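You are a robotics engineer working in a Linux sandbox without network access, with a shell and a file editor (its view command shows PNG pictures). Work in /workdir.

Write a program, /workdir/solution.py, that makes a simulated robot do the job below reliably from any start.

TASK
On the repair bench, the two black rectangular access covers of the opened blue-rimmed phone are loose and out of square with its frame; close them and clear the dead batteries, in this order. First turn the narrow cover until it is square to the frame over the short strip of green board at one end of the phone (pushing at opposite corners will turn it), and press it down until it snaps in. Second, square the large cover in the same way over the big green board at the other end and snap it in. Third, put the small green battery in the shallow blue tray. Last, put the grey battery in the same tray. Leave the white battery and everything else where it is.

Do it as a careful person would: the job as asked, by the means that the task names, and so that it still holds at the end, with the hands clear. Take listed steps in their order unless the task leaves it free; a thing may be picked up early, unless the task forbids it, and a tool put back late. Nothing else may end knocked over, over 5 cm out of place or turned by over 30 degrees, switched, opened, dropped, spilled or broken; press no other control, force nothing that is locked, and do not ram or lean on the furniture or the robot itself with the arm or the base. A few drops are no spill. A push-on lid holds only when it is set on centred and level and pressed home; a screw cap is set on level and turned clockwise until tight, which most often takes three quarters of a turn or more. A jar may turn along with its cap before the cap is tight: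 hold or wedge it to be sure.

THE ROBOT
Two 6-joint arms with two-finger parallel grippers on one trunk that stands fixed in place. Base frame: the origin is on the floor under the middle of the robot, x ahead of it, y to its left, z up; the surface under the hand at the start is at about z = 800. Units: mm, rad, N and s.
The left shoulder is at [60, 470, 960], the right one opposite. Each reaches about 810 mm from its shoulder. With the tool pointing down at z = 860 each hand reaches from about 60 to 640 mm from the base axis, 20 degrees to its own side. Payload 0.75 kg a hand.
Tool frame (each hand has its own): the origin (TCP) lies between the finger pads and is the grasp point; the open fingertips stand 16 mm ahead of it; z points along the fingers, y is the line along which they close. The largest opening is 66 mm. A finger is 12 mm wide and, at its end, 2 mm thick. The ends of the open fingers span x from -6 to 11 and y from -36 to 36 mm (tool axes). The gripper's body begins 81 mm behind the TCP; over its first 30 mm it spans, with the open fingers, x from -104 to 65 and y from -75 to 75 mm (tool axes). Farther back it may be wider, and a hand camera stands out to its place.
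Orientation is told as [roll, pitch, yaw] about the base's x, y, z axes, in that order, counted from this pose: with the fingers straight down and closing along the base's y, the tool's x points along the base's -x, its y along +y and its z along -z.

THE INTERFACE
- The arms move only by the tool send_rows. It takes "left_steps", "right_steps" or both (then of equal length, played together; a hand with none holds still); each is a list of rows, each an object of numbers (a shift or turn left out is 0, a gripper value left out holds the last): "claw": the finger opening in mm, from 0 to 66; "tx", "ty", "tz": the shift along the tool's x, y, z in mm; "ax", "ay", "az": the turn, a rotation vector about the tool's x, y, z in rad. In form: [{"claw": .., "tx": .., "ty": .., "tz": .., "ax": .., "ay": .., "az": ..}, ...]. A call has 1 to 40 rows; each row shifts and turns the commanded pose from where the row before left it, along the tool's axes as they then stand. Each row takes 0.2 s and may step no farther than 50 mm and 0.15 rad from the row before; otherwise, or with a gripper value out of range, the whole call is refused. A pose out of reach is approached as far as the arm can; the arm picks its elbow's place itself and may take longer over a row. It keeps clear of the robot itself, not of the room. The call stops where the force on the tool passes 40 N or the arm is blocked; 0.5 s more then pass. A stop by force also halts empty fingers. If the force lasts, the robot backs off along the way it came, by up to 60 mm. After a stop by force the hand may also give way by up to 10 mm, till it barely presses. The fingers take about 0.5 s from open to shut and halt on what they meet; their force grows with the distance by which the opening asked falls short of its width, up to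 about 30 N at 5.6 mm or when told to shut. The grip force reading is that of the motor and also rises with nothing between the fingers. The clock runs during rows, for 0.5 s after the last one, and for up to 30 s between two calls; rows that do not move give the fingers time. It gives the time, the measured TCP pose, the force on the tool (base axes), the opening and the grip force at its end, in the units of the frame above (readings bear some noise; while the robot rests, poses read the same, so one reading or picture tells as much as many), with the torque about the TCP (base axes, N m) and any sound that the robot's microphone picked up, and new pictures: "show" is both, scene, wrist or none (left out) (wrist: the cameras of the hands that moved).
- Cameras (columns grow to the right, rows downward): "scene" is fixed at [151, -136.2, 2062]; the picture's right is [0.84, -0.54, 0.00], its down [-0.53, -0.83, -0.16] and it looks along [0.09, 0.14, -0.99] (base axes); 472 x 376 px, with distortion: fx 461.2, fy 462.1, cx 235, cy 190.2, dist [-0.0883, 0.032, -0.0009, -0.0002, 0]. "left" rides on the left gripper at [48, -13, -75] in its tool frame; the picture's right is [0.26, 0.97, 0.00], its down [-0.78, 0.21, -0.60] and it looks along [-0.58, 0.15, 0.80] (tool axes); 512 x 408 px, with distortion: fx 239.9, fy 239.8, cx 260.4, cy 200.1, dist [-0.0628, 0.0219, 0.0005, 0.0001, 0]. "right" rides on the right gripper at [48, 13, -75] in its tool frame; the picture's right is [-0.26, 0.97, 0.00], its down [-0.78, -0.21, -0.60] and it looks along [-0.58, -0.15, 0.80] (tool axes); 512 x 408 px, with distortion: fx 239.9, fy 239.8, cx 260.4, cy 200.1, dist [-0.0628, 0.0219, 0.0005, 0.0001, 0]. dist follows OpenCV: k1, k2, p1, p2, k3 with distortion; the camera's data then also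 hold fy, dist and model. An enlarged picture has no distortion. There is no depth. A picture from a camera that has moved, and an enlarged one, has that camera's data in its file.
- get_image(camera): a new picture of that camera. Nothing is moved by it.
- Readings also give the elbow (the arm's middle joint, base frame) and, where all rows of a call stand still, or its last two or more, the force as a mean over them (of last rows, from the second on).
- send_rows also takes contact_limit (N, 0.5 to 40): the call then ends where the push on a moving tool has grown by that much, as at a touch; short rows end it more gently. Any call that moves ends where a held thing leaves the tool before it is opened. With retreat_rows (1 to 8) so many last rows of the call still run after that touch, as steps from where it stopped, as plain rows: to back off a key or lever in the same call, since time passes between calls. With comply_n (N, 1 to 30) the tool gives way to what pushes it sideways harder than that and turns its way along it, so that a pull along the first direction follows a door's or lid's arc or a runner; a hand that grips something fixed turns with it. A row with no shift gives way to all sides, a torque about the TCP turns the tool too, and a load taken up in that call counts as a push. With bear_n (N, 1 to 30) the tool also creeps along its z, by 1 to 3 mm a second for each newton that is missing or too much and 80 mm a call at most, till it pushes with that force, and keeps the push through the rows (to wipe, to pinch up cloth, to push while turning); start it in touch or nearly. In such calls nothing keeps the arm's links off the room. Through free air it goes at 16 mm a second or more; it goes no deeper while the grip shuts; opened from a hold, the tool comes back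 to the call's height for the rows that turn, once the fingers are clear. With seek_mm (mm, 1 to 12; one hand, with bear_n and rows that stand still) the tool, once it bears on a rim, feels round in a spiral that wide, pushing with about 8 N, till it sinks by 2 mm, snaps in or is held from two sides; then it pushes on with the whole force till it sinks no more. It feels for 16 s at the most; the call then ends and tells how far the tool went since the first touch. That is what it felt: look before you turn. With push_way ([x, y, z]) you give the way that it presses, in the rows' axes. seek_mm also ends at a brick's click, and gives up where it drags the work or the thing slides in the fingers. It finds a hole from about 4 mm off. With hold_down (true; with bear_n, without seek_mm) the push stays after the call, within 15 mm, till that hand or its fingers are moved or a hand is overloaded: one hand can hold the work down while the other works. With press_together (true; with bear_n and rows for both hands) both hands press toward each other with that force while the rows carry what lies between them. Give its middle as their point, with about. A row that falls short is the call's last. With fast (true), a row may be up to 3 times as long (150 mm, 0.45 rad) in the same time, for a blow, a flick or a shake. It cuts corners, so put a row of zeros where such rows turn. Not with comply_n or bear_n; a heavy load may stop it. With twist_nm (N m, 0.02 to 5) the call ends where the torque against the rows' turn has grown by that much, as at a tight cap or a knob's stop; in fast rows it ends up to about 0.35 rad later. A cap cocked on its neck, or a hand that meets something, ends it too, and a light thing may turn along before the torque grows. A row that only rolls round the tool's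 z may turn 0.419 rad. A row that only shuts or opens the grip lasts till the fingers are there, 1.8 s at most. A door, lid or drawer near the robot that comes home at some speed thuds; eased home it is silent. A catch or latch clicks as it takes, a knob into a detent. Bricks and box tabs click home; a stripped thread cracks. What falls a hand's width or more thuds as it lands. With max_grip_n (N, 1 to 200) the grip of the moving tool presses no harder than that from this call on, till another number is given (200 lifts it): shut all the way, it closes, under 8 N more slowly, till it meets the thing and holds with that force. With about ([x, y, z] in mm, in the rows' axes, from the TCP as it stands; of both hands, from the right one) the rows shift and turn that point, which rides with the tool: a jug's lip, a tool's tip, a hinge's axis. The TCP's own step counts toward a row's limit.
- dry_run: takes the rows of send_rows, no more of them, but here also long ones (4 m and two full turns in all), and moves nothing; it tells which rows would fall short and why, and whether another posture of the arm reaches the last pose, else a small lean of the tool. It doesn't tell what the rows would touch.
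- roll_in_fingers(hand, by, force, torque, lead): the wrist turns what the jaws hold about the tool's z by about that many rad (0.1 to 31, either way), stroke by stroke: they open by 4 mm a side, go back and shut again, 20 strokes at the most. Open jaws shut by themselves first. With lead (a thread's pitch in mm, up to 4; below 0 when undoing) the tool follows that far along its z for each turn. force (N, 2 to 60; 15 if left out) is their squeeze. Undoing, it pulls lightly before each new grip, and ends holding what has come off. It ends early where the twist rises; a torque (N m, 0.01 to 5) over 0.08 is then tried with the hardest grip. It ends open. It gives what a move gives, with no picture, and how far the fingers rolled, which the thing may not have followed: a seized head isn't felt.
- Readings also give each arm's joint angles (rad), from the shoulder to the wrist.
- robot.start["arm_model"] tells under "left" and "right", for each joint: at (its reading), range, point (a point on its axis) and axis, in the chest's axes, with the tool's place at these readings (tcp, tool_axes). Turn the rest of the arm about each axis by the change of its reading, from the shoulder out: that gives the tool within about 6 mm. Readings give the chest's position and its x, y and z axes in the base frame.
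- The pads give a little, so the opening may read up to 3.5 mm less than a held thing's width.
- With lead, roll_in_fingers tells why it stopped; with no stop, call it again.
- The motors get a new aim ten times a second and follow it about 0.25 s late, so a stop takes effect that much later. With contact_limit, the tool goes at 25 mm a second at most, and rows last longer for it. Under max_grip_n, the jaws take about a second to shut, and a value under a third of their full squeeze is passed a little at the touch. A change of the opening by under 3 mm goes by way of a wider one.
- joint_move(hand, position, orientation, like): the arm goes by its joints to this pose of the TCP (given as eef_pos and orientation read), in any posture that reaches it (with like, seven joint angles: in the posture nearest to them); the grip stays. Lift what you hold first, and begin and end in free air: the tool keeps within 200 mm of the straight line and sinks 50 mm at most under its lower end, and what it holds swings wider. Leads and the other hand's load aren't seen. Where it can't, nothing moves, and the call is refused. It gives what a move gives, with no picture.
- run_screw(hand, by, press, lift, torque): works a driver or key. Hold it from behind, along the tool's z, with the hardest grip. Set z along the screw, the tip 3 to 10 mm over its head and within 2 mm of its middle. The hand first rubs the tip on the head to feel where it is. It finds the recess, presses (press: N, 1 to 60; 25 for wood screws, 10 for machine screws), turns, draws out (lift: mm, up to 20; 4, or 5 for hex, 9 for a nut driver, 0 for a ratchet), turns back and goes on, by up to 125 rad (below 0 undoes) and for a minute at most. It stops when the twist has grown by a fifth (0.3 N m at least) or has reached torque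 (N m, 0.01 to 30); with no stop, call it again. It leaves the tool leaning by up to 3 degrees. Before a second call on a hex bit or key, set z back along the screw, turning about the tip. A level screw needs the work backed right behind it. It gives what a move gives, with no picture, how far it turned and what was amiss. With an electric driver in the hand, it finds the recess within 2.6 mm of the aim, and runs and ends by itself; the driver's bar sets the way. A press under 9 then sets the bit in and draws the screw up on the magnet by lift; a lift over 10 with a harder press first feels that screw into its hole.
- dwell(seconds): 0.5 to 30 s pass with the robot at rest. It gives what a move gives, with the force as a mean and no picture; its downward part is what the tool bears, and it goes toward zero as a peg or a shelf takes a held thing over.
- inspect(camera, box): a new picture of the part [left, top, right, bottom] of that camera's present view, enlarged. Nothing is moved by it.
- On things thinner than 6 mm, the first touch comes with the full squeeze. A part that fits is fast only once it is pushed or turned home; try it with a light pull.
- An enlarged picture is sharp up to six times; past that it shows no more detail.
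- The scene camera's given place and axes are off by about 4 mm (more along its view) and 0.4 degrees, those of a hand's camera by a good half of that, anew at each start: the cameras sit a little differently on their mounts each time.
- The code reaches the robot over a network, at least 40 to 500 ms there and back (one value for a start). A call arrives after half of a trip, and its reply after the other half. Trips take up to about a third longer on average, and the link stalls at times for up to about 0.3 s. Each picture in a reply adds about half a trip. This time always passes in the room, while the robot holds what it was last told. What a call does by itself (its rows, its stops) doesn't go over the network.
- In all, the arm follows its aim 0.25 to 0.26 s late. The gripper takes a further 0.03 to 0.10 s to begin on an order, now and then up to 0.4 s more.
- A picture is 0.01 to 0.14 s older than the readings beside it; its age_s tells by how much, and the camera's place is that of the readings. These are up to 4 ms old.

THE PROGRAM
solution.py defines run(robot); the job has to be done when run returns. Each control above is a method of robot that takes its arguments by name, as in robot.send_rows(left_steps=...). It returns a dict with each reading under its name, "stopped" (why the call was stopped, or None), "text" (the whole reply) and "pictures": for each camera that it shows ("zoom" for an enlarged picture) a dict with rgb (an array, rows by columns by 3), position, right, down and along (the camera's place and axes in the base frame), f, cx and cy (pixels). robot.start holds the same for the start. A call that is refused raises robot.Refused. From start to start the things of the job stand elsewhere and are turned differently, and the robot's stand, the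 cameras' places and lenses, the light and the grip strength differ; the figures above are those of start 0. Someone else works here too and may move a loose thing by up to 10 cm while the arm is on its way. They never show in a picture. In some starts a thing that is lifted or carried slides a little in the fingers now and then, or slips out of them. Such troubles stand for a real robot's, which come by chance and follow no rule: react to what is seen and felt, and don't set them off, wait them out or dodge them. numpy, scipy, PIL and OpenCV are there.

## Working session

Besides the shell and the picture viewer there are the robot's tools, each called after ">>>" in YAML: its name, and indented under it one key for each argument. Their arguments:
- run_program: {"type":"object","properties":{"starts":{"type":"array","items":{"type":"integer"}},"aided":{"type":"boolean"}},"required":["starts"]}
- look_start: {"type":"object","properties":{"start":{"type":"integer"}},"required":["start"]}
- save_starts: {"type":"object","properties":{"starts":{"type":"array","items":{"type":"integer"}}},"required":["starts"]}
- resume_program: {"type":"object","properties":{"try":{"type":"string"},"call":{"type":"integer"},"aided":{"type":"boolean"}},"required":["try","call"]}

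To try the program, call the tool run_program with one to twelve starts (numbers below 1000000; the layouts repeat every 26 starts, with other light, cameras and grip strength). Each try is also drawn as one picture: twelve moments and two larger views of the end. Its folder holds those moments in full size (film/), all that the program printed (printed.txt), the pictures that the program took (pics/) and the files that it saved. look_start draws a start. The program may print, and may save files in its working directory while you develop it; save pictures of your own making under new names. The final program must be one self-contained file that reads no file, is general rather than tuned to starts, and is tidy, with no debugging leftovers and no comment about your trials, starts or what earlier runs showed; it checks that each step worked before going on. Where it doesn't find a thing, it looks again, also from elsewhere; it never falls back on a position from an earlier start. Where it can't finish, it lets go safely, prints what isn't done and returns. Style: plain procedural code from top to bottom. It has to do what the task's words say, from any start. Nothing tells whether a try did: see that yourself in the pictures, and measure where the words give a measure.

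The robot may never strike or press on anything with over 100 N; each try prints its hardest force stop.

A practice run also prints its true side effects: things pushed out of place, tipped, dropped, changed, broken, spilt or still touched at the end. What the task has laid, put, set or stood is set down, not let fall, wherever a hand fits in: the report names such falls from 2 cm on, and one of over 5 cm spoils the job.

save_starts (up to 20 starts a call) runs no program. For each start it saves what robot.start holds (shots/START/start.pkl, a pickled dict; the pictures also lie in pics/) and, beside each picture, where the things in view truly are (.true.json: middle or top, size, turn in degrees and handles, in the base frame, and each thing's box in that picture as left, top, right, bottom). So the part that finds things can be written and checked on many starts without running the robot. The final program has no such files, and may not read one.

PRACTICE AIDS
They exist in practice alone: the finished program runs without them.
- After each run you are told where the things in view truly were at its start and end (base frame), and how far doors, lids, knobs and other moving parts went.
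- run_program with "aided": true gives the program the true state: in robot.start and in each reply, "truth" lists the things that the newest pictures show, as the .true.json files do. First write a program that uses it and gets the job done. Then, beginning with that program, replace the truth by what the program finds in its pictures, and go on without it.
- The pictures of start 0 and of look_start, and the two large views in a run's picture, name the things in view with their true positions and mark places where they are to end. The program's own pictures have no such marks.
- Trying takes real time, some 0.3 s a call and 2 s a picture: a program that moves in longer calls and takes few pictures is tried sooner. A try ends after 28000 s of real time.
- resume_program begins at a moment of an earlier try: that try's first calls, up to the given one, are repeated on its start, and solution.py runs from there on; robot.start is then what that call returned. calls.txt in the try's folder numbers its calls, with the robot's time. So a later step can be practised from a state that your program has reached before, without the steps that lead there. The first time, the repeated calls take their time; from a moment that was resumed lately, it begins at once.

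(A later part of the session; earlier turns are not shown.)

View /workdir/dev/m.png

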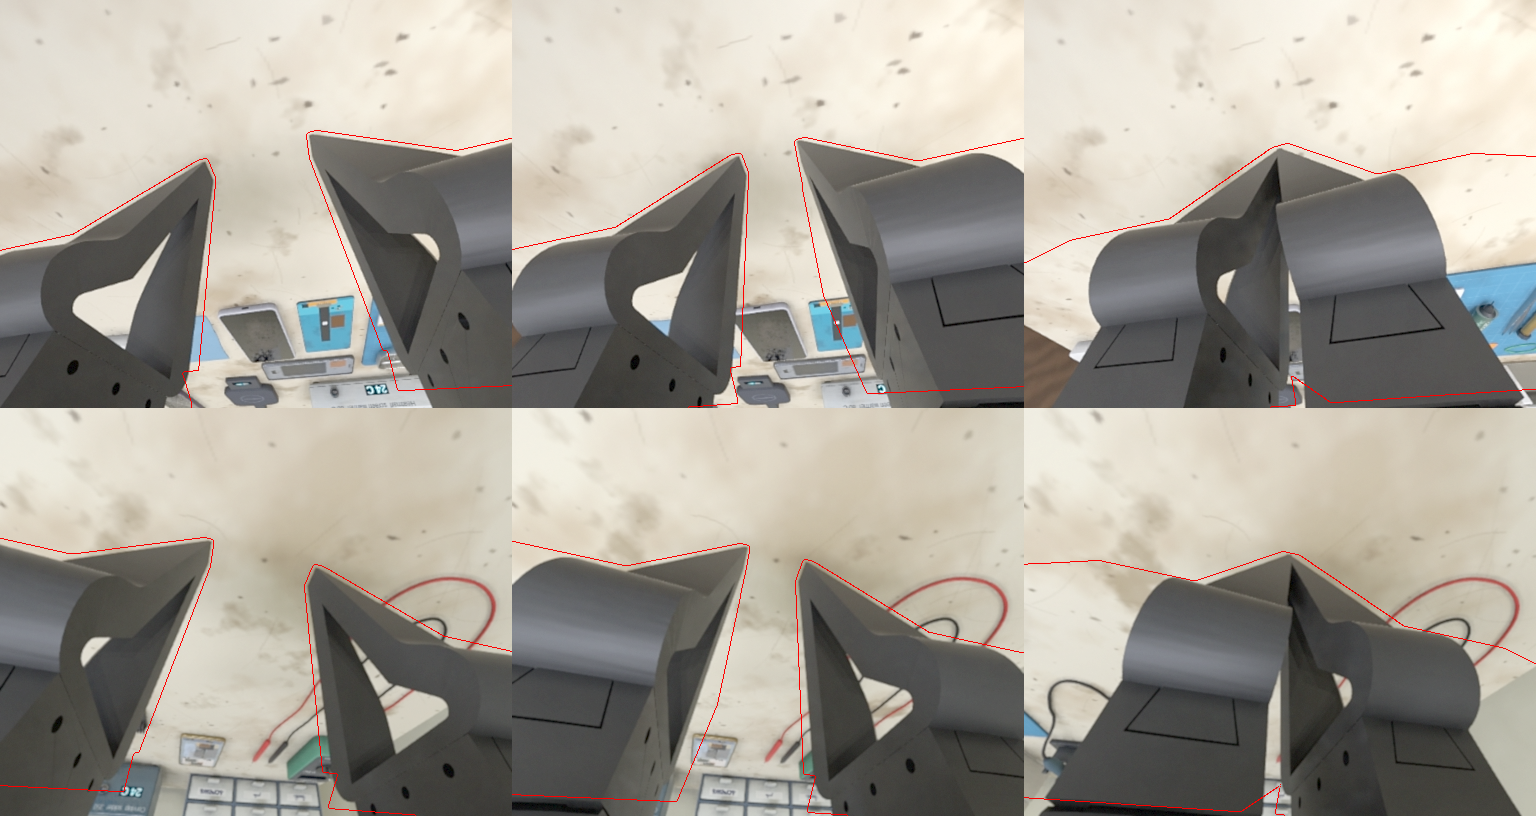

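```bash
cd /workdir; ls; ls dev src runs; wc -l src/*; cat src/10_head.py src/20_motion.py
```

```text
dev
pics
runs
shots
solution.py
src
start0
dev:
S0.pkl
a1.py
a2.py
ba.pkl
ba.py
e1.py
e2.py
e3.py
e4.py
e5.py
e6.py
e7.py
f1.py
f2.py
f3.py
f4.py
g.pkl
last
left0.png
lib0.py
list.py
m.png
m2.png
mont.py
o1.py
o2.py
o3.py
right0.png
scene0.png
t1.py
u.py

runs:
003_start0
005_start0
005_start1
006_start0
007_start0
008_start0
009_start0
009_start8
010_start1
010_start3

src:
10_head.py
20_motion.py
30_camera.py
35_edges.py
40_things.py
45_fit.py
    4 src/10_head.py
  165 src/20_motion.py
   33 src/30_camera.py
   77 src/35_edges.py
   56 src/40_things.py
  133 src/45_fit.py
  468 total
import cv2
import numpy as np
from scipy.spatial.transform import Rotation

# ---------------------------------------------------------------- geometry

DOWN = np.diag([-1.0, 1.0, -1.0])  # tool axes with the fingers straight down


def turn(vector):
    return Rotation.from_rotvec(vector).as_matrix()


def turn_of(matrix):
    return Rotation.from_matrix(matrix).as_rotvec()


def about_z(angle):
    return turn([0.0, 0.0, angle])


def frame(place, axes=np.eye(3)):
    pose = np.eye(4)
    pose[:3, :3], pose[:3, 3] = axes, place
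    return pose


def inverse(pose):
    return frame(-pose[:3, :3].T @ pose[:3, 3], pose[:3, :3].T)


def apply(pose, points):
    return np.asarray(points, float) @ pose[:3, :3].T + pose[:3, 3]


def shifted(pose, shift):
    return frame(pose[:3, 3] + shift, pose[:3, :3])


def between(a, b, share):
    axes = a[:3, :3] @ turn(share * turn_of(a[:3, :3].T @ b[:3, :3]))
    return frame(a[:3, 3] + share * (b[:3, 3] - a[:3, 3]), axes)


def gap(a, b):
    """Distance (mm) and angle (rad) between two poses."""
    return np.linalg.norm(a[:3, 3] - b[:3, 3]), np.linalg.norm(turn_of(a[:3, :3].T @ b[:3, :3]))


def yaw_of(pose):
    return np.arctan2(pose[1, 0], pose[0, 0])


def wrap(angle, period=2 * np.pi):
    return (angle + period / 2) % period - period / 2


# ---------------------------------------------------------------- arms

JOINTS = [0, 1, 3, 4, 5, 6]
# How far (rad) each joint trails its command while it turns up or down; refined while moving.
LAG_UP = np.array([2.0, 12.0, 8.0, -1.0, 5.0, 4.0]) / 1000
LAG_DOWN = np.array([-2.0, -28.0, -12.0, -7.0, -5.0, -3.0]) / 1000


def forward(arm, angles):
    """Tool pose and Jacobian at these six joint angles."""
    pose, axes, points = frame(arm["chest"]), [], []
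    for axis, point, change in zip(arm["axes"], arm["points"], angles - arm["at"]):
        axes.append(pose[:3, :3] @ axis)
        points.append(apply(pose, point))
        spin = turn(axis * change)
        pose = pose @ frame(point - spin @ point, spin)
    pose = pose @ arm["tool"]
    axes = np.array(axes)
    return pose, np.hstack([np.cross(axes, pose[:3, 3] - points), axes]).T


def solve(arm, pose, angles):
    """Joint angles near `angles` that put the tool at `pose`, or None."""
    angles = np.array(angles, float)
    for _ in range(40):
        now, jacobian = forward(arm, angles)
        miss = np.r_[pose[:3, 3] - now[:3, 3], turn_of(pose[:3, :3] @ now[:3, :3].T)]
        step = np.linalg.lstsq(jacobian, miss, rcond=None)[0]
        if np.abs(step).max() < 1e-5:
            return angles
        angles += step * min(1.0, 0.3 / np.abs(step).max())
    return None


def take_reading(arm, reply):
    side = arm["side"]
    axes = Rotation.from_euler("xyz", reply[side + "_orientation"]).as_matrix() @ DOWN
    arm["read"] = frame(reply[side + "_eef_pos"], axes)
    rough = np.array(reply[side + "_joint angles"])[JOINTS]
    exact = solve(arm, arm["read"], rough)
    arm["angles"] = rough if exact is None else exact
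    arm["width"] = reply[side + "_grip_width"]
    arm["force"] = np.array(reply[side + "_contact_force"])


def make_arm(robot, side):
    model = robot.start["arm_model"][side]
    axes = np.array(model["axis"])[JOINTS]
    arm = {
        "robot": robot,
        "side": side,
        "chest": np.array(robot.start["chest position"]),
        "axes": axes / np.linalg.norm(axes, axis=1, keepdims=True),
        "points": np.array(model["point"])[JOINTS],
        "at": np.array(model["at"])[JOINTS],
        "range": np.array(model["range"])[JOINTS],
        "tool": frame(model["tcp"], turn(turn_of(np.array(model["tool_axes"]).T))),
        "lag_up": LAG_UP.copy(),
        "lag_down": LAG_DOWN.copy(),
        "tip": TIP,
        "error": np.eye(4),
    }
    take_reading(arm, robot.start)
    arm["command"] = arm["read"]
    return arm


def send(arm, poses, claw=None, **options):
    """Step the commanded pose through `poses`, one row each."""
    rows = []
    for pose in poses:
        step = inverse(arm["command"]) @ pose
        shift, spin = np.round(step[:3, 3], 1), np.round(turn_of(step[:3, :3]), 3)
        arm["command"] = arm["command"] @ frame(shift, turn(spin))
        rows.append(dict(zip(("tx", "ty", "tz", "ax", "ay", "az"), map(float, np.r_[shift, spin]))))
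        if claw is not None:
            rows[-1]["claw"] = round(float(claw), 1)
    for first in range(0, len(rows), 40):
        reply = arm["robot"].send_rows(**{arm["side"] + "_steps": rows[first:first + 40]}, **options)
        take_reading(arm, reply)
        if reply["stopped"]:
            arm["command"] = arm["read"]
            break
    return reply


def drive(arm, goals, speed=40.0, claw=None, learn=True):
    """Move in straight lines until the readings show each of `goals`, making up for joint friction."""
    here, angles = arm["read"], arm["angles"]
    lag = solve(arm, arm["command"], angles) - angles
    poses, run = [], np.zeros(6)
    for goal in goals:
        length, angle = gap(here, goal)
        count = int(max(length / (0.2 * speed), angle / min(0.11, 0.002 * speed), 1) + 0.999)
        for k in range(1, count + 1):
            ahead = solve(arm, between(here, goal, k / count), angles)
            change = ahead - angles
            run = np.where(change * run > 0, run, 0) + change
            new_lag = np.where(run > 0.001, arm["lag_up"], np.where(run < -0.001, arm["lag_down"], lag))
            if np.abs(new_lag - lag).max() > 0.012:
                poses.append(forward(arm, angles + lag + 0.8 * (new_lag - lag))[0])
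            angles, lag = ahead, new_lag
            poses.append(forward(arm, angles + lag)[0])
        here = goal
    reply = send(arm, poses, claw)
    if learn and speed <= 60 and not reply["stopped"]:
        miss = angles - arm["angles"]
        arm["lag_up"] += np.where(run > 0.012, 0.5 * miss, 0)
        arm["lag_down"] += np.where(run < -0.012, 0.5 * miss, 0)
    return reply
```

```bash
cd /workdir; cat src/30_camera.py src/35_edges.py src/40_things.py src/45_fit.py; cat dev/u.py dev/list.py dev/mont.py dev/last; cat dev/ba.py | head -60
```

```text
# ---------------------------------------------------------------- pictures


def camera_pose(picture):
    axes = np.array([picture["right"], picture["down"], picture["along"]], float).T
    return frame(picture["position"], turn(turn_of(axes)))


def project(picture, points):
    """Pixels of points given in the camera's own frame."""
    ray = points[..., :2] / np.maximum(points[..., 2:], 1.0)
    x, y = ray[..., 0], ray[..., 1]
    if picture.get("dist") is not None:
        k1, k2, p1, p2, k3 = picture["dist"]
        r = np.minimum(x * x + y * y, 3.0)
        gain = 1 + r * (k1 + r * (k2 + r * k3))
        x, y = (x * gain + 2 * p1 * x * y + p2 * (r + 2 * x * x),
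                y * gain + 2 * p2 * x * y + p1 * (r + 2 * y * y))
    return np.stack([picture["f"] * x + picture["cx"], picture.get("fy", picture["f"]) * y + picture["cy"]], -1)


def sample(image, pixels, border=cv2.BORDER_REPLICATE):
    pixels = np.clip(pixels, -1e4, 1e4).astype(np.float32)
    return cv2.remap(image, pixels[..., 0], pixels[..., 1], cv2.INTER_LINEAR, borderMode=border)


def plan_view(picture, seen, xs, ys, z, image=None):
    """The picture laid out on the plane z of the frame whose pose in the camera is `seen`."""
    grid = np.stack(np.broadcast_arrays(xs[None, :], ys[:, None], z), -1)
    pixels = project(picture, apply(seen, grid))
    return sample(picture["rgb"] if image is None else image, pixels, cv2.BORDER_CONSTANT)


# ---------------------------------------------------------------- edge models
# A model is a table of edge points: x, y, z, the edge's direction (3 columns; the brighter side
# is on its right in a picture) and the height of the wall under it (0 for a flat marking).


def outline(x, y, z, length, width, radius, wall=0.0, bright=False, pitch=1.5):
    """Edge points of a rounded rectangle; `bright` if it is lighter than what is around it."""
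    rows = []
    halves = np.array([length, width]) / 2
    for k in range(4):
        normal, along = about_z(k * np.pi / 2)[:2, 0], about_z(k * np.pi / 2)[:2, 1]
        out, span = halves[k % 2], halves[1 - k % 2] - radius
        count = int(2 * span / pitch)
        for s in ((np.arange(count) + 0.5) / max(count, 1) * 2 - 1) * span:
            rows.append(np.r_[normal * out + along * s, normal])
        count = int(radius * np.pi / 2 / pitch + 0.5)
        for a in (np.arange(count) + 0.5) / max(count, 1) * np.pi / 2:
            ray = normal * np.cos(a) + along * np.sin(a)
            rows.append(np.r_[normal * (out - radius) + along * span + ray * radius, ray])
    rows = np.array(rows)
    ones = np.ones((len(rows), 1))
    way = rows[:, [3, 2]] * ([1, -1] if bright else [-1, 1])
    return np.hstack([rows[:, :2] + [x, y], z * ones, way, 0 * ones, wall * ones])


def stroke(corners, pitch=1.5):
    """Edge points along a line through `corners`."""
    rows = []
    for start, end in zip(corners[:-1], corners[1:]):
        way = np.subtract(end, start)
        length = np.linalg.norm(way)
        for s in np.arange(pitch, length - pitch / 2, pitch):
            rows.append(np.r_[start + way * s / length, way / length, 0.0])
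    return np.array(rows)


def shade(picture):
    """The red channel, in which all things of the job stand out from the bench."""
    if "shade" not in picture:
        picture["shade"] = cv2.GaussianBlur(picture["rgb"][:, :, 0].astype(np.float32), (0, 0), 0.7)
    return picture["shade"]


def edge_points(picture, seen, model):
    """Points (camera frame), pixels and pixel normals of a model whose pose in the camera is `seen`."""
    points = model[:, :3].copy()
    to_camera = inverse(seen)[:3, 3] - points
    facing = to_camera[:, 0] * model[:, 4] > to_camera[:, 1] * model[:, 3]
    points[facing, 2] -= model[facing, 6]
    points = apply(seen, points)
    pixels = project(picture, points)
    way = project(picture, points + 0.1 * model[:, 3:6] @ seen[:3, :3].T) - pixels
    return points, pixels, way[:, ::-1] * [-1, 1] / np.maximum(np.linalg.norm(way, axis=1, keepdims=True), 1e-9)


def edge_offsets(picture, pixels, normals, reach):
    """For each pixel, how far along its normal the nearest clear edge lies, and how clear it is (0 to 1)."""
    steps = np.arange(-np.ceil(reach) - 1.5, np.ceil(reach) + 1.6, 0.5)
    line = pixels[:, None] + steps[None, :, None] * normals[:, None]
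    side = normals[:, None, ::-1] * [1, -1]
    profile = sum(sample(shade(picture), line + s * side) for s in (-1.2, 0.0, 1.2)) / 3
    slope = profile[:, 4:] - profile[:, :-4]
    steps = steps[2:-2]
    contrast = slope / (profile[:, 4:] + profile[:, :-4] + 40)
    peak = (slope[:, 1:-1] >= slope[:, :-2]) & (slope[:, 1:-1] > slope[:, 2:])
    score = peak * np.clip(contrast[:, 1:-1], 0, 0.25) * np.exp(-0.5 * (steps[1:-1] / reach) ** 2)
    row, best = np.arange(len(pixels)), score.argmax(axis=1) + 1
    before, top, after = (slope[row, best + k] for k in (-1, 0, 1))
    offset = steps[best] + 0.25 * np.clip((after - before) / np.maximum(2 * top - before - after, 1e-6), -1, 1)
    return offset, np.clip((contrast[row, best] - 0.025) / 0.06, 0, 1) * (score[row, best - 1] > 0)


def in_picture(picture, pixels, margin=3):
    height, width = picture["rgb"].shape[:2]
    return np.all((pixels > margin) & (pixels < [width - 1 - margin, height - 1 - margin]), axis=-1)


# ---------------------------------------------------------------- the things of the job (mm)

BENCH = 800.0

# The fingertips' frame has the tool's axes and lies midway between the two tip edges.
TIP = frame([3.2, 0.0, 16.2])
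# One finger, with y counted outward from its face: its outline as the camera sees it, and two hulls.
FINGER_EDGES = [[(-18.3, 3.7, -36.8), (-4.75, 0, 0), (4.75, 0, 0)], [(4.75, 2.77, 0), (11.0, 17.0, -31.8)]]
FINGER_HULLS = [
    [(-5, 0, 0), (5, 0, 0), (5, 3, 0), (-30, 5, -66), (16, 0, -56), (16, 28, -56), (-30, 40, -66)],
    [(16, 0, -56), (16, 28, -56), (24, 0, -62), (24, 34, -62), (24, 0, -80), (24, 60, -80), (-30, 5, -75), (-30, 60, -75)],
]


def eye(x, y, z, radius=1.9):
    return outline(x, y, z, 2 * radius, 2 * radius, radius, bright=True)


def plate(x, y, z, length, width):
    return outline(x, y, z, length, width, 0, bright=True)


def make_thing(name, size, model):
    """Its pose has the origin in the middle of its underside."""
    return {"name": name, "size": size, "model": np.vstack(model), "pose": None}


def make_things():
    flex = plate(31.8, -18, 5.6, 5.5, 60)
    return {
        "phone": make_thing("phone", (74, 157, 7), [
            outline(0, 0, 5.95, 74, 157, 8.9, wall=5.5, pitch=2.0), flex[(flex[:, 0] < 29.1)]]),
        "narrow": make_thing("narrow cover", (69, 20.6, 3.7), [
            plate(3.0, 2.97, 3.9, 31.7, 6.6), plate(-21.0, 6.5, 4.05, 8.9, 3.25), plate(12.45, -5.3, 3.8, 8.4, 2.1),
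            eye(-28.05, -3, 3.7), eye(28.05, -3, 3.7)]),
        "large": make_thing("large cover", (69, 58, 3.7), [
            plate(17.07, 7.86, 3.8, 15.85, 29.9), plate(-19.7, -7.26, 3.8, 13.5, 20.5), plate(17.07, -14.26, 3.8, 8.9, 3.4),
            eye(-0.2, -1.2, 4.4, 4.5), eye(-0.2, -11.2, 4.4, 4.5), eye(-29.2, 20.85, 3.7), eye(29.2, -25.3, 3.5)]),
        "green": make_thing("green battery", (44, 60, 4.6), [outline(0, 0, 4.4, 44, 60, 1.5, wall=4.0)]),
        "grey": make_thing("grey battery", (61, 73, 4.6), [outline(0, 0, 4.4, 61, 73, 1.5, wall=4.0)]),
        "tray": make_thing("tray", (115, 135, 13), [outline(0, 0, 12.5, 115, 135, 7, wall=12, pitch=2.5)]),
    }


def corners(thing, margin=0.0):
    """The corners of a thing's top in its own frame."""
    length, width, height = thing["size"]
    return np.array([(a * (length / 2 + margin), b * (width / 2 + margin), height)
                     for a, b in ((1, 1), (-1, 1), (-1, -1), (1, -1))])


def both_fingers(points, width):
    points = np.array(points, float) + [0, width / 2, 0]
    return points * [1, -1, 1], points[::-1]


# ---------------------------------------------------------------- finding and measuring things


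def hull_mask(picture, hulls):
    """Mask of the pixels that are covered by these sets of points (camera frame)."""
    mask = np.zeros(picture["rgb"].shape[:2], np.uint8)
    for points in hulls:
        pixels = np.clip(project(picture, points), -3000, 3000)
        cv2.fillConvexPoly(mask, cv2.convexHull(np.round(pixels).astype(np.int32)), 1)
    return cv2.dilate(mask, np.ones((5, 5), np.uint8))


def masked(mask, pixels):
    column, row = np.clip(np.round(pixels), 0, np.array(mask.shape[::-1]) - 1).astype(int).T
    return mask[row, column] > 0


def nudged(pose, change, pivot):
    """`pose` turned about `pivot` and shifted, both in base axes."""
    spin = turn(change[3:])
    return frame(spin @ (pose[:3, 3] - pivot) + pivot + change[:3], spin @ pose[:3, :3])


def fit(view, parts, reaches=(7, 5, 3, 2, 2, 1.5)):
    """Adjust the camera's pose and the poses of `parts` together until their models lie on the edges.

    The view and each part carry a "pose" and its "doubt": shifts (mm) and turns (degrees), base axes.
    Each part gets a "match": the share of its visible edge points that the picture bears out.
    """
    picture, members = view["picture"], [view] + parts
    starts = [member["pose"] for member in members]
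    pivots = [view["pivot"]] + [start[:3, 3] for start in starts[1:]]
    stiffness = np.concatenate([np.r_[m["doubt"][:3], np.radians(m["doubt"][3:])] for m in members]) ** -2.0
    change = np.zeros((len(members), 6))
    for reach in np.array(reaches) * max(1.0, picture["f"] / 400):
        to_camera = inverse(view["pose"])
        slopes, misses, weights = [], [], []
        for k, part in enumerate(parts, 1):
            points, pixels, normals = edge_points(picture, to_camera @ part["pose"], part["model"])
            visible = in_picture(picture, pixels) & (points[:, 2] > 20) & ~masked(view["hidden"], pixels)
            above = [apply(to_camera @ other["pose"], corners(other)) for other in parts
                     if "size" in other and other["pose"][2, 3] > part["pose"][2, 3] + 2]
            if above and part["name"] == "phone":
                visible &= ~masked(hull_mask(picture, above), pixels)
            offset, clear = edge_offsets(picture, pixels, normals, reach)
            pull = np.stack([np.sum((project(picture, points + 0.01 * axis) - pixels) * normals, 1) / 0.01
                             for axis in to_camera[:3, :3].T], 1)
            world = apply(view["pose"], points)
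            slope = np.zeros((len(points), len(members), 6))
            slope[:, 0] = -np.hstack([pull, np.cross(world - pivots[0], pull)])
            slope[:, k] = np.hstack([pull, np.cross(world - pivots[k], pull)])
            slopes.append(slope.reshape(len(points), -1))
            misses.append(offset)
            weights.append(clear * visible)
            part["shown"] = visible.mean()
            part["match"] = np.sum(visible & (clear > 0.3) & (np.abs(offset) < 0.7 * reach)) / max(visible.sum(), 12)
        slope, miss, weight = np.vstack(slopes), np.concatenate(misses), np.concatenate(weights)
        step = np.zeros(change.size)
        for scale in (reach, reach / 2, reach / 3, reach / 3):
            robust = slope.T * weight / (1 + ((miss - slope @ step) / scale) ** 2) ** 2
            step = np.linalg.solve(robust @ slope + np.diag(stiffness), robust @ miss - stiffness * change.ravel())
        change += step.reshape(-1, 6)
        for member, start, pivot, move in zip(members, starts, pivots, change):
            member["pose"] = nudged(start, move, pivot)


def search(view, thing, middle, radius, yaws, count=1, cell=1.5):
    """The likeliest flat poses of a thing within `radius` of `middle`, best first."""
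    picture, model = view["picture"], thing["model"]
    model = model[::max(1, len(model) // 90)]
    inner, edge = int(radius / cell), int(np.hypot(model[:, 0], model[:, 1]).max() / cell) + 2
    ticks = np.arange(-inner - edge, inner + edge + 1) * cell
    grid = np.stack(np.broadcast_arrays(middle[0] + ticks[None, :], middle[1] + ticks[:, None],
                                        middle[2] + np.median(model[:, 2])), -1)
    points = apply(inverse(view["pose"]), grid)
    pixels = project(picture, points)
    known = in_picture(picture, pixels) & (points[..., 2] > 20) & (sample(view["hidden"], pixels) == 0)
    plan = cv2.GaussianBlur(np.log(sample(shade(picture), pixels) + 20), (0, 0), 0.6)
    along_y, along_x = np.gradient(plan)
    strength = np.hypot(along_x, along_y)
    maps = []
    for angle in np.arange(24) * np.pi / 12:
        agree = (along_x * np.cos(angle) + along_y * np.sin(angle)) / (strength + 1e-6)
        score = np.clip(agree * 5 - 4, 0, 1) * np.clip(strength / 0.1, 0, 1)
        score = cv2.GaussianBlur(cv2.dilate(score.astype(np.float32), np.ones((3, 3), np.uint8)), (0, 0), 0.8)
        maps.append(np.where(known, score, 0.3).astype(np.float32))
    side = 2 * inner + 1
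    scores = np.zeros((len(yaws), side, side), np.float32)
    for total, yaw in zip(scores, yaws):
        cells = np.round(model[:, :2] @ about_z(yaw)[:2, :2].T / cell).astype(int) + edge
        ways = np.round((np.arctan2(-model[:, 3], model[:, 4]) + yaw) * 12 / np.pi).astype(int) % 24
        for (column, row), way in zip(cells, ways):
            total += maps[way][row:row + side, column:column + side]
    best, best_yaw, poses = scores.max(axis=0), scores.argmax(axis=0), []
    for _ in range(count):
        row, column = np.unravel_index(best.argmax(), best.shape)
        place = np.add(middle, [(column - inner) * cell, (row - inner) * cell, 0])
        poses.append(frame(place, about_z(yaws[best_yaw[row, column]])))
        cv2.circle(best, (int(column), int(row)), int(12 / cell), -1, -1)
    return poses


def true_pose(arm):
    """Where the fingertips are, by the readings and the last measured error of the arm."""
    return arm["error"] @ arm["read"] @ arm["tip"]


def make_view(picture, arm=None):
    if arm is None:
        pose = camera_pose(picture)
        return {"picture": picture, "pose": pose, "pivot": np.array([400.0, 0.0, BENCH]),
                "doubt": [0.01, 0.01, 5, 0.2, 0.2, 0.01], "hidden": np.zeros(picture["rgb"].shape[:2], np.uint8)}
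    pose, tips = arm["error"] @ camera_pose(picture), true_pose(arm)
    hulls = [apply(inverse(pose) @ tips, finger) for hull in FINGER_HULLS for finger in both_fingers(hull, arm["width"])]
    return {"picture": picture, "pose": pose, "pivot": tips[:3, 3], "doubt": [0.01, 0.01, 3, 1.0, 1.0, 0.01],
            "hidden": hull_mask(picture, hulls)}


def measure_tips(arm, picture):
    """Find the open fingertips in a hand camera's picture: this fixes where they are for that camera."""
    model = np.vstack([stroke(finger, 1.0) for edge in FINGER_EDGES for finger in both_fingers(edge, arm["width"])])
    view = make_view(picture)
    view["doubt"] = [0.001] * 6
    best = None
    for shift in np.vstack([np.zeros(3), 3 * np.eye(3), -3 * np.eye(3)]):
        tips = {"name": "tips", "model": model, "pose": arm["read"] @ TIP @ frame(shift), "doubt": [4, 4, 4, 0.1, 0.1, 0.1]}
        fit(view, [tips], (10, 7, 5, 3, 2, 2, 1.5))
        if best is None or tips["match"] > best["match"]:
            best = tips
    arm["tip"] = inverse(arm["read"]) @ best["pose"]
    return best["match"]


import sys,json,glob,pickle,os
sys.path.insert(0,'/workdir/dev')
import numpy as np, cv2
np.set_printoptions(suppress=True,linewidth=200,precision=2)
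def loadpic(f):
    d=json.load(open(f[:-4]+'.json')); d={k:(np.array(v) if isinstance(v,list) else v) for k,v in d.items()}
    d['rgb']=cv2.imread(f)[:,:,::-1].copy(); return d
def src(*names):
    g={}
    for f in sorted(glob.glob('/workdir/src/*.py')):
        if not names or any(os.path.basename(f).startswith(n) for n in names): exec(compile(open(f).read(),f,'exec'),g)
    return g
def save(f,rgb): cv2.imwrite(f,np.ascontiguousarray(np.clip(rgb,0,255).astype(np.uint8)[:,:,::-1]))
def tile(ims,cols):
    h=max(i.shape[0] for i in ims); w=max(i.shape[1] for i in ims)
    W=np.zeros((h*((len(ims)+cols-1)//cols),w*min(cols,len(ims)),3),np.uint8)
    for k,i in enumerate(ims): W[h*(k//cols):h*(k//cols)+i.shape[0],w*(k%cols):w*(k%cols)+i.shape[1]]=i
    return W
import json,glob,numpy as np
def load(s):
    th={}
    for c in ['scene','right','left']:
        for t in json.load(open(f'shots/{s}/pics/000_{c}.true.json'))['things']:
            if t['name'] not in th or 'size' in t: th[t['name']]=t
    return th
if __name__=='__main__':
  names=set()
  for s in range(26):
    th=load(s); names|=set(th)
    p=th['blue opened phone']; a=np.radians(p['yaw']); R=np.array([[np.cos(a),-np.sin(a)],[np.sin(a),np.cos(a)]])
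    out=f"{s:2d} ph {p['centre'][:2]} {p['yaw']:5.0f} "
    for n in ['speaker cover','board cover']:
        t=th.get(n)
        if t and 'size' in t:
            d=R.T@(np.array(t['centre'][:2])-p['centre'][:2])
            out+=f"| {n[:2]} {d.round(0)} {(t['yaw']-p['yaw']+180)%360-180:4.0f} z{t['foot_top_z']} t{t['tilt']} "
        else: out+=f'| {t}'
    for n in ['old green battery','worn grey battery','shallow blue tray']:
        t=th.get(n)
        out+=f"| {t['centre'][:2]} {t['yaw']:.0f}" if t and 'size' in t else f'| {t}'
    print(out)
  print(names)
  for s in range(26):
    for n,t in load(s).items():
        if 'size' not in t: print(s,t)
import sys
from PIL import Image, ImageDraw
def mont(files,out='dev/m.png',cols=3,scale=1.0):
    ims=[Image.open(f).convert('RGB') for f in files]
    ims=[i.resize((int(i.width*scale),int(i.height*scale)),Image.BICUBIC) for i in ims]
    w=max(i.width for i in ims);h=max(i.height for i in ims)
    W=Image.new('RGB',(w*min(cols,len(ims)),h*((len(ims)+cols-1)//cols)))
    for k,i in enumerate(ims):
        ImageDraw.Draw(i).text((3,3),files[k].split('/')[-1],fill=(255,255,0))
        W.paste(i,(w*(k%cols),h*(k//cols)))
    W.save(out)
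if __name__=='__main__':
    mont(sys.argv[3:],cols=int(sys.argv[1]),scale=float(sys.argv[2]))
#!/bin/bash
cat $(ls -d /workdir/runs/* | tail -1)/${1:-log.txt} | sed 's/  */ /g; s/\. / /g; s/\.\]/]/g; s/\[ /[/g'
from u import *
from scipy.optimize import least_squares
globals().update(src())
def nud(T,v): return T@frame(v[:3],turn(np.asarray(v[3:])/100))
def fit1(pic,seen,model,reaches=(12,8,5,3,2,2),sig=None):
    for reach in reaches:
        pts,px,n=edge_points(pic,seen,model); ok=in_picture(pic,px)
        off,w=edge_offsets(pic,px,n,reach); w=w*ok; tgt=px+off[:,None]*n; loc=apply(inverse(seen),pts)
        f=lambda v:np.r_[(w*np.sum((project(pic,apply(nud(seen,v),loc))-tgt)*n,1))[w>0],v/(sig if sig is not None else 10)]
        seen=nud(seen,least_squares(f,np.zeros(6),loss='cauchy',f_scale=reach/5).x)
    return seen,np.sqrt(np.median(off[w>0.5]**2)),(w>0.5).sum()
def draw(pic,items,k=2):
    im=cv2.resize(pic['rgb'],None,fx=k,fy=k,interpolation=cv2.INTER_CUBIC)
    for seen,model in items:
        for p in edge_points(pic,seen,model)[1]:
            q=np.round((p+0.5)*k-0.5).astype(int)
            if 0<=q[0]<im.shape[1]-1 and 0<=q[1]<im.shape[0]-1: im[q[1]:q[1]+2,q[0]:q[0]+2]=(0,255,0)
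    return im
```

View /workdir/start0/pics/000_scene.png

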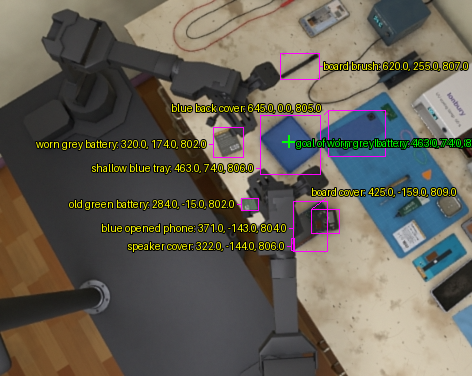

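```bash
cd /workdir; ls runs/009_start0/pics | grep png | tr '\n' ' '; python3 dev/list.py | head -28; python3 dev/mont.py 3 1 $(ls runs/009_start0/pics/*.png | head -12)
```

```text
000_left.png 000_right.png 000_scene.png 002_right.png 003_zoom.png 006_right.png 007_zoom.png 010_right.png 011_zoom.png 013_right.png 014_zoom.png 017_right.png 018_zoom.png 020_right.png 021_zoom.png 024_right.png 025_zoom.png 027_right.png 028_zoom.png 031_right.png 032_zoom.png 034_right.png 035_zoom.png 038_right.png 039_zoom.png 043_left.png 044_zoom.png 046_left.png 047_zoom.png  0 ph [371.0, -143.0]   -90 | sp [  1. -49.]  -34 z[804.0, 808.0] t0 | bo [16. 54.]   66 z[807.0, 811.0] t0 | [284.0, -15.0] -110| [320.0, 174.0] -10| [463.0, 74.0] -174
 1 ph [460.0, -101.0]    18 | sp [  1. -49.]  -34 z[804.0, 808.0] t0 | bo [16. 55.]   66 z[807.0, 811.0] t0 | [345.0, 51.0] -1| [356.0, 205.0] -135| [513.0, 109.0] -94
 2 ph [435.0, -120.0]  -133 | sp [  0. -49.]  -35 z[804.0, 808.0] t0 | bo [16. 55.]   66 z[807.0, 811.0] t0 | [326.0, 135.0] -164| [368.0, 240.0] -92| [463.0, 123.0] -82
 3 ph [416.0, -117.0]    94 | sp [  1. -49.]  -35 z[804.0, 808.0] t0 | bo [17. 54.]   66 z[807.0, 811.0] t0 | [304.0, -14.0] 174| [329.0, 256.0] -41| [460.0, 50.0] -174
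 4 ph [431.0, -85.0]    26 | sp [  1. -48.]  -34 z[804.0, 808.0] t0 | bo [16. 55.]   66 z[807.0, 811.0] t0 | [295.0, 14.0] -110| [284.0, 209.0] 39| [478.0, 106.0] 2
 5 ph [374.0, -131.0]   122 | sp [  0. -49.]  -35 z[804.0, 808.0] t0 | bo [16. 55.]   66 z[807.0, 811.0] t0 | [309.0, 23.0] -94| [359.0, 197.0] 21| [452.0, 40.0] 64
 6 ph [362.0, -139.0]    54 | sp [  1. -49.]  -35 z[804.0, 808.0] t0 | bo [16. 54.]   66 z[807.0, 811.0] t0 | [308.0, 51.0] -87| [294.0, 185.0] 50| [464.0, 28.0] 8
 7 ph [427.0, -140.0]   160 | sp [  1. -49.]  -34 z[804.0, 808.0] t0 | bo [16. 55.]   66 z[807.0, 811.0] t0 | [224.0, 97.0] 176| [298.0, 197.0] -69| [348.0, 48.0] 67
 8 ph [362.0, -185.0]   127 | sp [  0. -49.]  -35 z[804.0, 808.0] t0 | bo [17. 54.]   66 z[807.0, 811.0] t0 | [336.0, -41.0] 118| [305.0, 64.0] -2| [470.0, 10.0] -90
 9 ph [383.0, -69.0]   -30 | sp [  1. -49.]  -35 z[804.0, 808.0] t0 | bo [16. 54.]   66 z[807.0, 811.0] t0 | [231.0, -48.0] -143| [362.0, 275.0] 65| [307.0, 91.0] -88
10 ph [321.0, -113.0]    95 | sp [  1. -49.]  -34 z[804.0, 808.0] t0 | bo [16. 55.]   66 z[807.0, 811.0] t0 | [262.0, 20.0] 167| [306.0, 199.0] -75| [404.0, 52.0] 171
11 ph [484.0, -81.0]  -168 | sp [  1. -49.]  -35 z[804.0, 808.0] t0 | bo [17. 54.]   66 z[807.0, 811.0] t0 | [339.0, 51.0] -100| [392.0, 188.0] -27| [525.0, 98.0] 176
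12 ph [451.0, -182.0]   -29 | sp [  1. -49.]  -34 z[804.0, 808.0] t0 | bo [17. 54.]   66 z[807.0, 811.0] t0 | [365.0, 16.0] 121| [388.0, 193.0] 69| [499.0, 17.0] 1
13 ph [392.0, -126.0]  -160 | sp [  0. -49.]  -35 z[804.0, 808.0] t0 | bo [17. 55.]   66 z[807.0, 811.0] t0 | [270.0, 44.0] 155| [317.0, 238.0] -42| [397.0, 82.0] -164
14 ph [357.0, -113.0]   -46 | sp [  0. -49.]  -35 z[804.0, 808.0] t0 | bo [16. 54.]   66 z[807.0, 811.0] t0 | [267.0, 14.0] -95| [250.0, 112.0] 55| [410.0, 130.0] -159
15 ph [503.0, -128.0]   -40 | sp [  1. -49.]  -34 z[804.0, 808.0] t0 | bo [16. 54.]   66 z[807.0, 811.0] t0 | [376.0, -66.0] -91| [483.0, 217.0] -165| [377.0, 73.0] -21
16 ph [312.0, -132.0]  -163 | sp [  1. -49.]  -35 z[804.0, 808.0] t0 | bo [17. 55.]   66 z[807.0, 811.0] t0 | [296.0, 0.0] -179| [282.0, 230.0] -77| [414.0, 70.0] -5
17 ph [411.0, -136.0]   -80 | sp [  1. -49.]  -35 z[804.0, 808.0] t0 | bo [17. 54.]   66 z[807.0, 811.0] t0 | [325.0, 78.0] 167| [322.0, 223.0] -11| [455.0, 57.0] -26
18 ph [329.0, -80.0]    57 | sp [  1. -49.]  -35 z[804.0, 808.0] t0 | bo [16. 54.]   66 z[807.0, 811.0] t0 | [303.0, 84.0] -99| [290.0, 298.0] 114| [421.0, 104.0] -177
19 ph [442.0, -73.0]   -18 | sp [  0. -49.]  -35 z[804.0, 808.0] t0 | bo [17. 54.]   65 z[807.0, 811.0] t0 | [291.0, 15.0] 139| [340.0, 294.0] 138| [454.0, 120.0] -109
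20 ph [463.0, -116.0]    -9 | sp [  1. -49.]  -35 z[804.0, 808.0] t0 | bo [17. 54.]   66 z[807.0, 811.0] t0 | [343.0, 47.0] -85| [298.0, 133.0] -161| [475.0, 196.0] -92
21 ph [339.0, -104.0]  -127 | sp [  1. -49.]  -34 z[804.0, 808.0] t0 | bo [15. 54.]   66 z[807.0, 811.0] t0 | [353.0, 17.0] -4| [283.0, 214.0] -13| [470.0, 60.0] -90
22 ph [429.0, -106.0]   -61 | sp [  0. -49.]  -35 z[804.0, 808.0] t0 | bo [16. 54.]   66 z[807.0, 811.0] t0 | [402.0, 136.0] -102| [418.0, 228.0] 7| [511.0, 96.0] -177
23 ph [474.0, -135.0]   -77 | sp [ -0. -49.]  -35 z[804.0, 808.0] t0 | bo [16. 54.]   65 z[807.0, 811.0] t0 | [381.0, -8.0] 20| [492.0, 205.0] 91| [519.0, 39.0] 4
24 ph [364.0, -90.0]   149 | sp [  1. -48.]  -34 z[804.0, 808.0] t0 | bo [16. 54.]   66 z[807.0, 811.0] t0 | [245.0, 93.0] -75| [289.0, 310.0] -74| [408.0, 92.0] -104
25 ph [436.0, -137.0]  -117 | sp [  1. -49.]  -34 z[804.0, 808.0] t0 | bo [16. 54.]   66 z[807.0, 811.0] t0 | [330.0, 38.0] -165| [386.0, 223.0] 47| [547.0, 195.0] -3
{'board cover', 'new white battery', 'blue opened phone', 'orange opening pick', 'speaker cover', 'blue back cover', 'worn grey battery', 'board brush', 'black probe lead', 'shallow blue tray', 'long tweezers', 'red probe lead', 'silver phone', 'full glue tube', 'replacement display', 'rubber band', 'brass precision screwdriver', 'iron cord', 'work board', 'old green battery'}
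2 {'name': 'red probe lead', 'centre': [498.0, 559.0, 802.0], 'corners': [[646.0, 614.0, 814.0], [378.0, 611.0, 801.0], [364.0, 526.0, 801.0], [679.0, 495.0, 805.0]], 'top_z': 814.0, 'box': [318, 7, 429, 78]}Exception ignored on flushing sys.stdout:
BrokenPipeError: [Errno 32] Broken pipe
```

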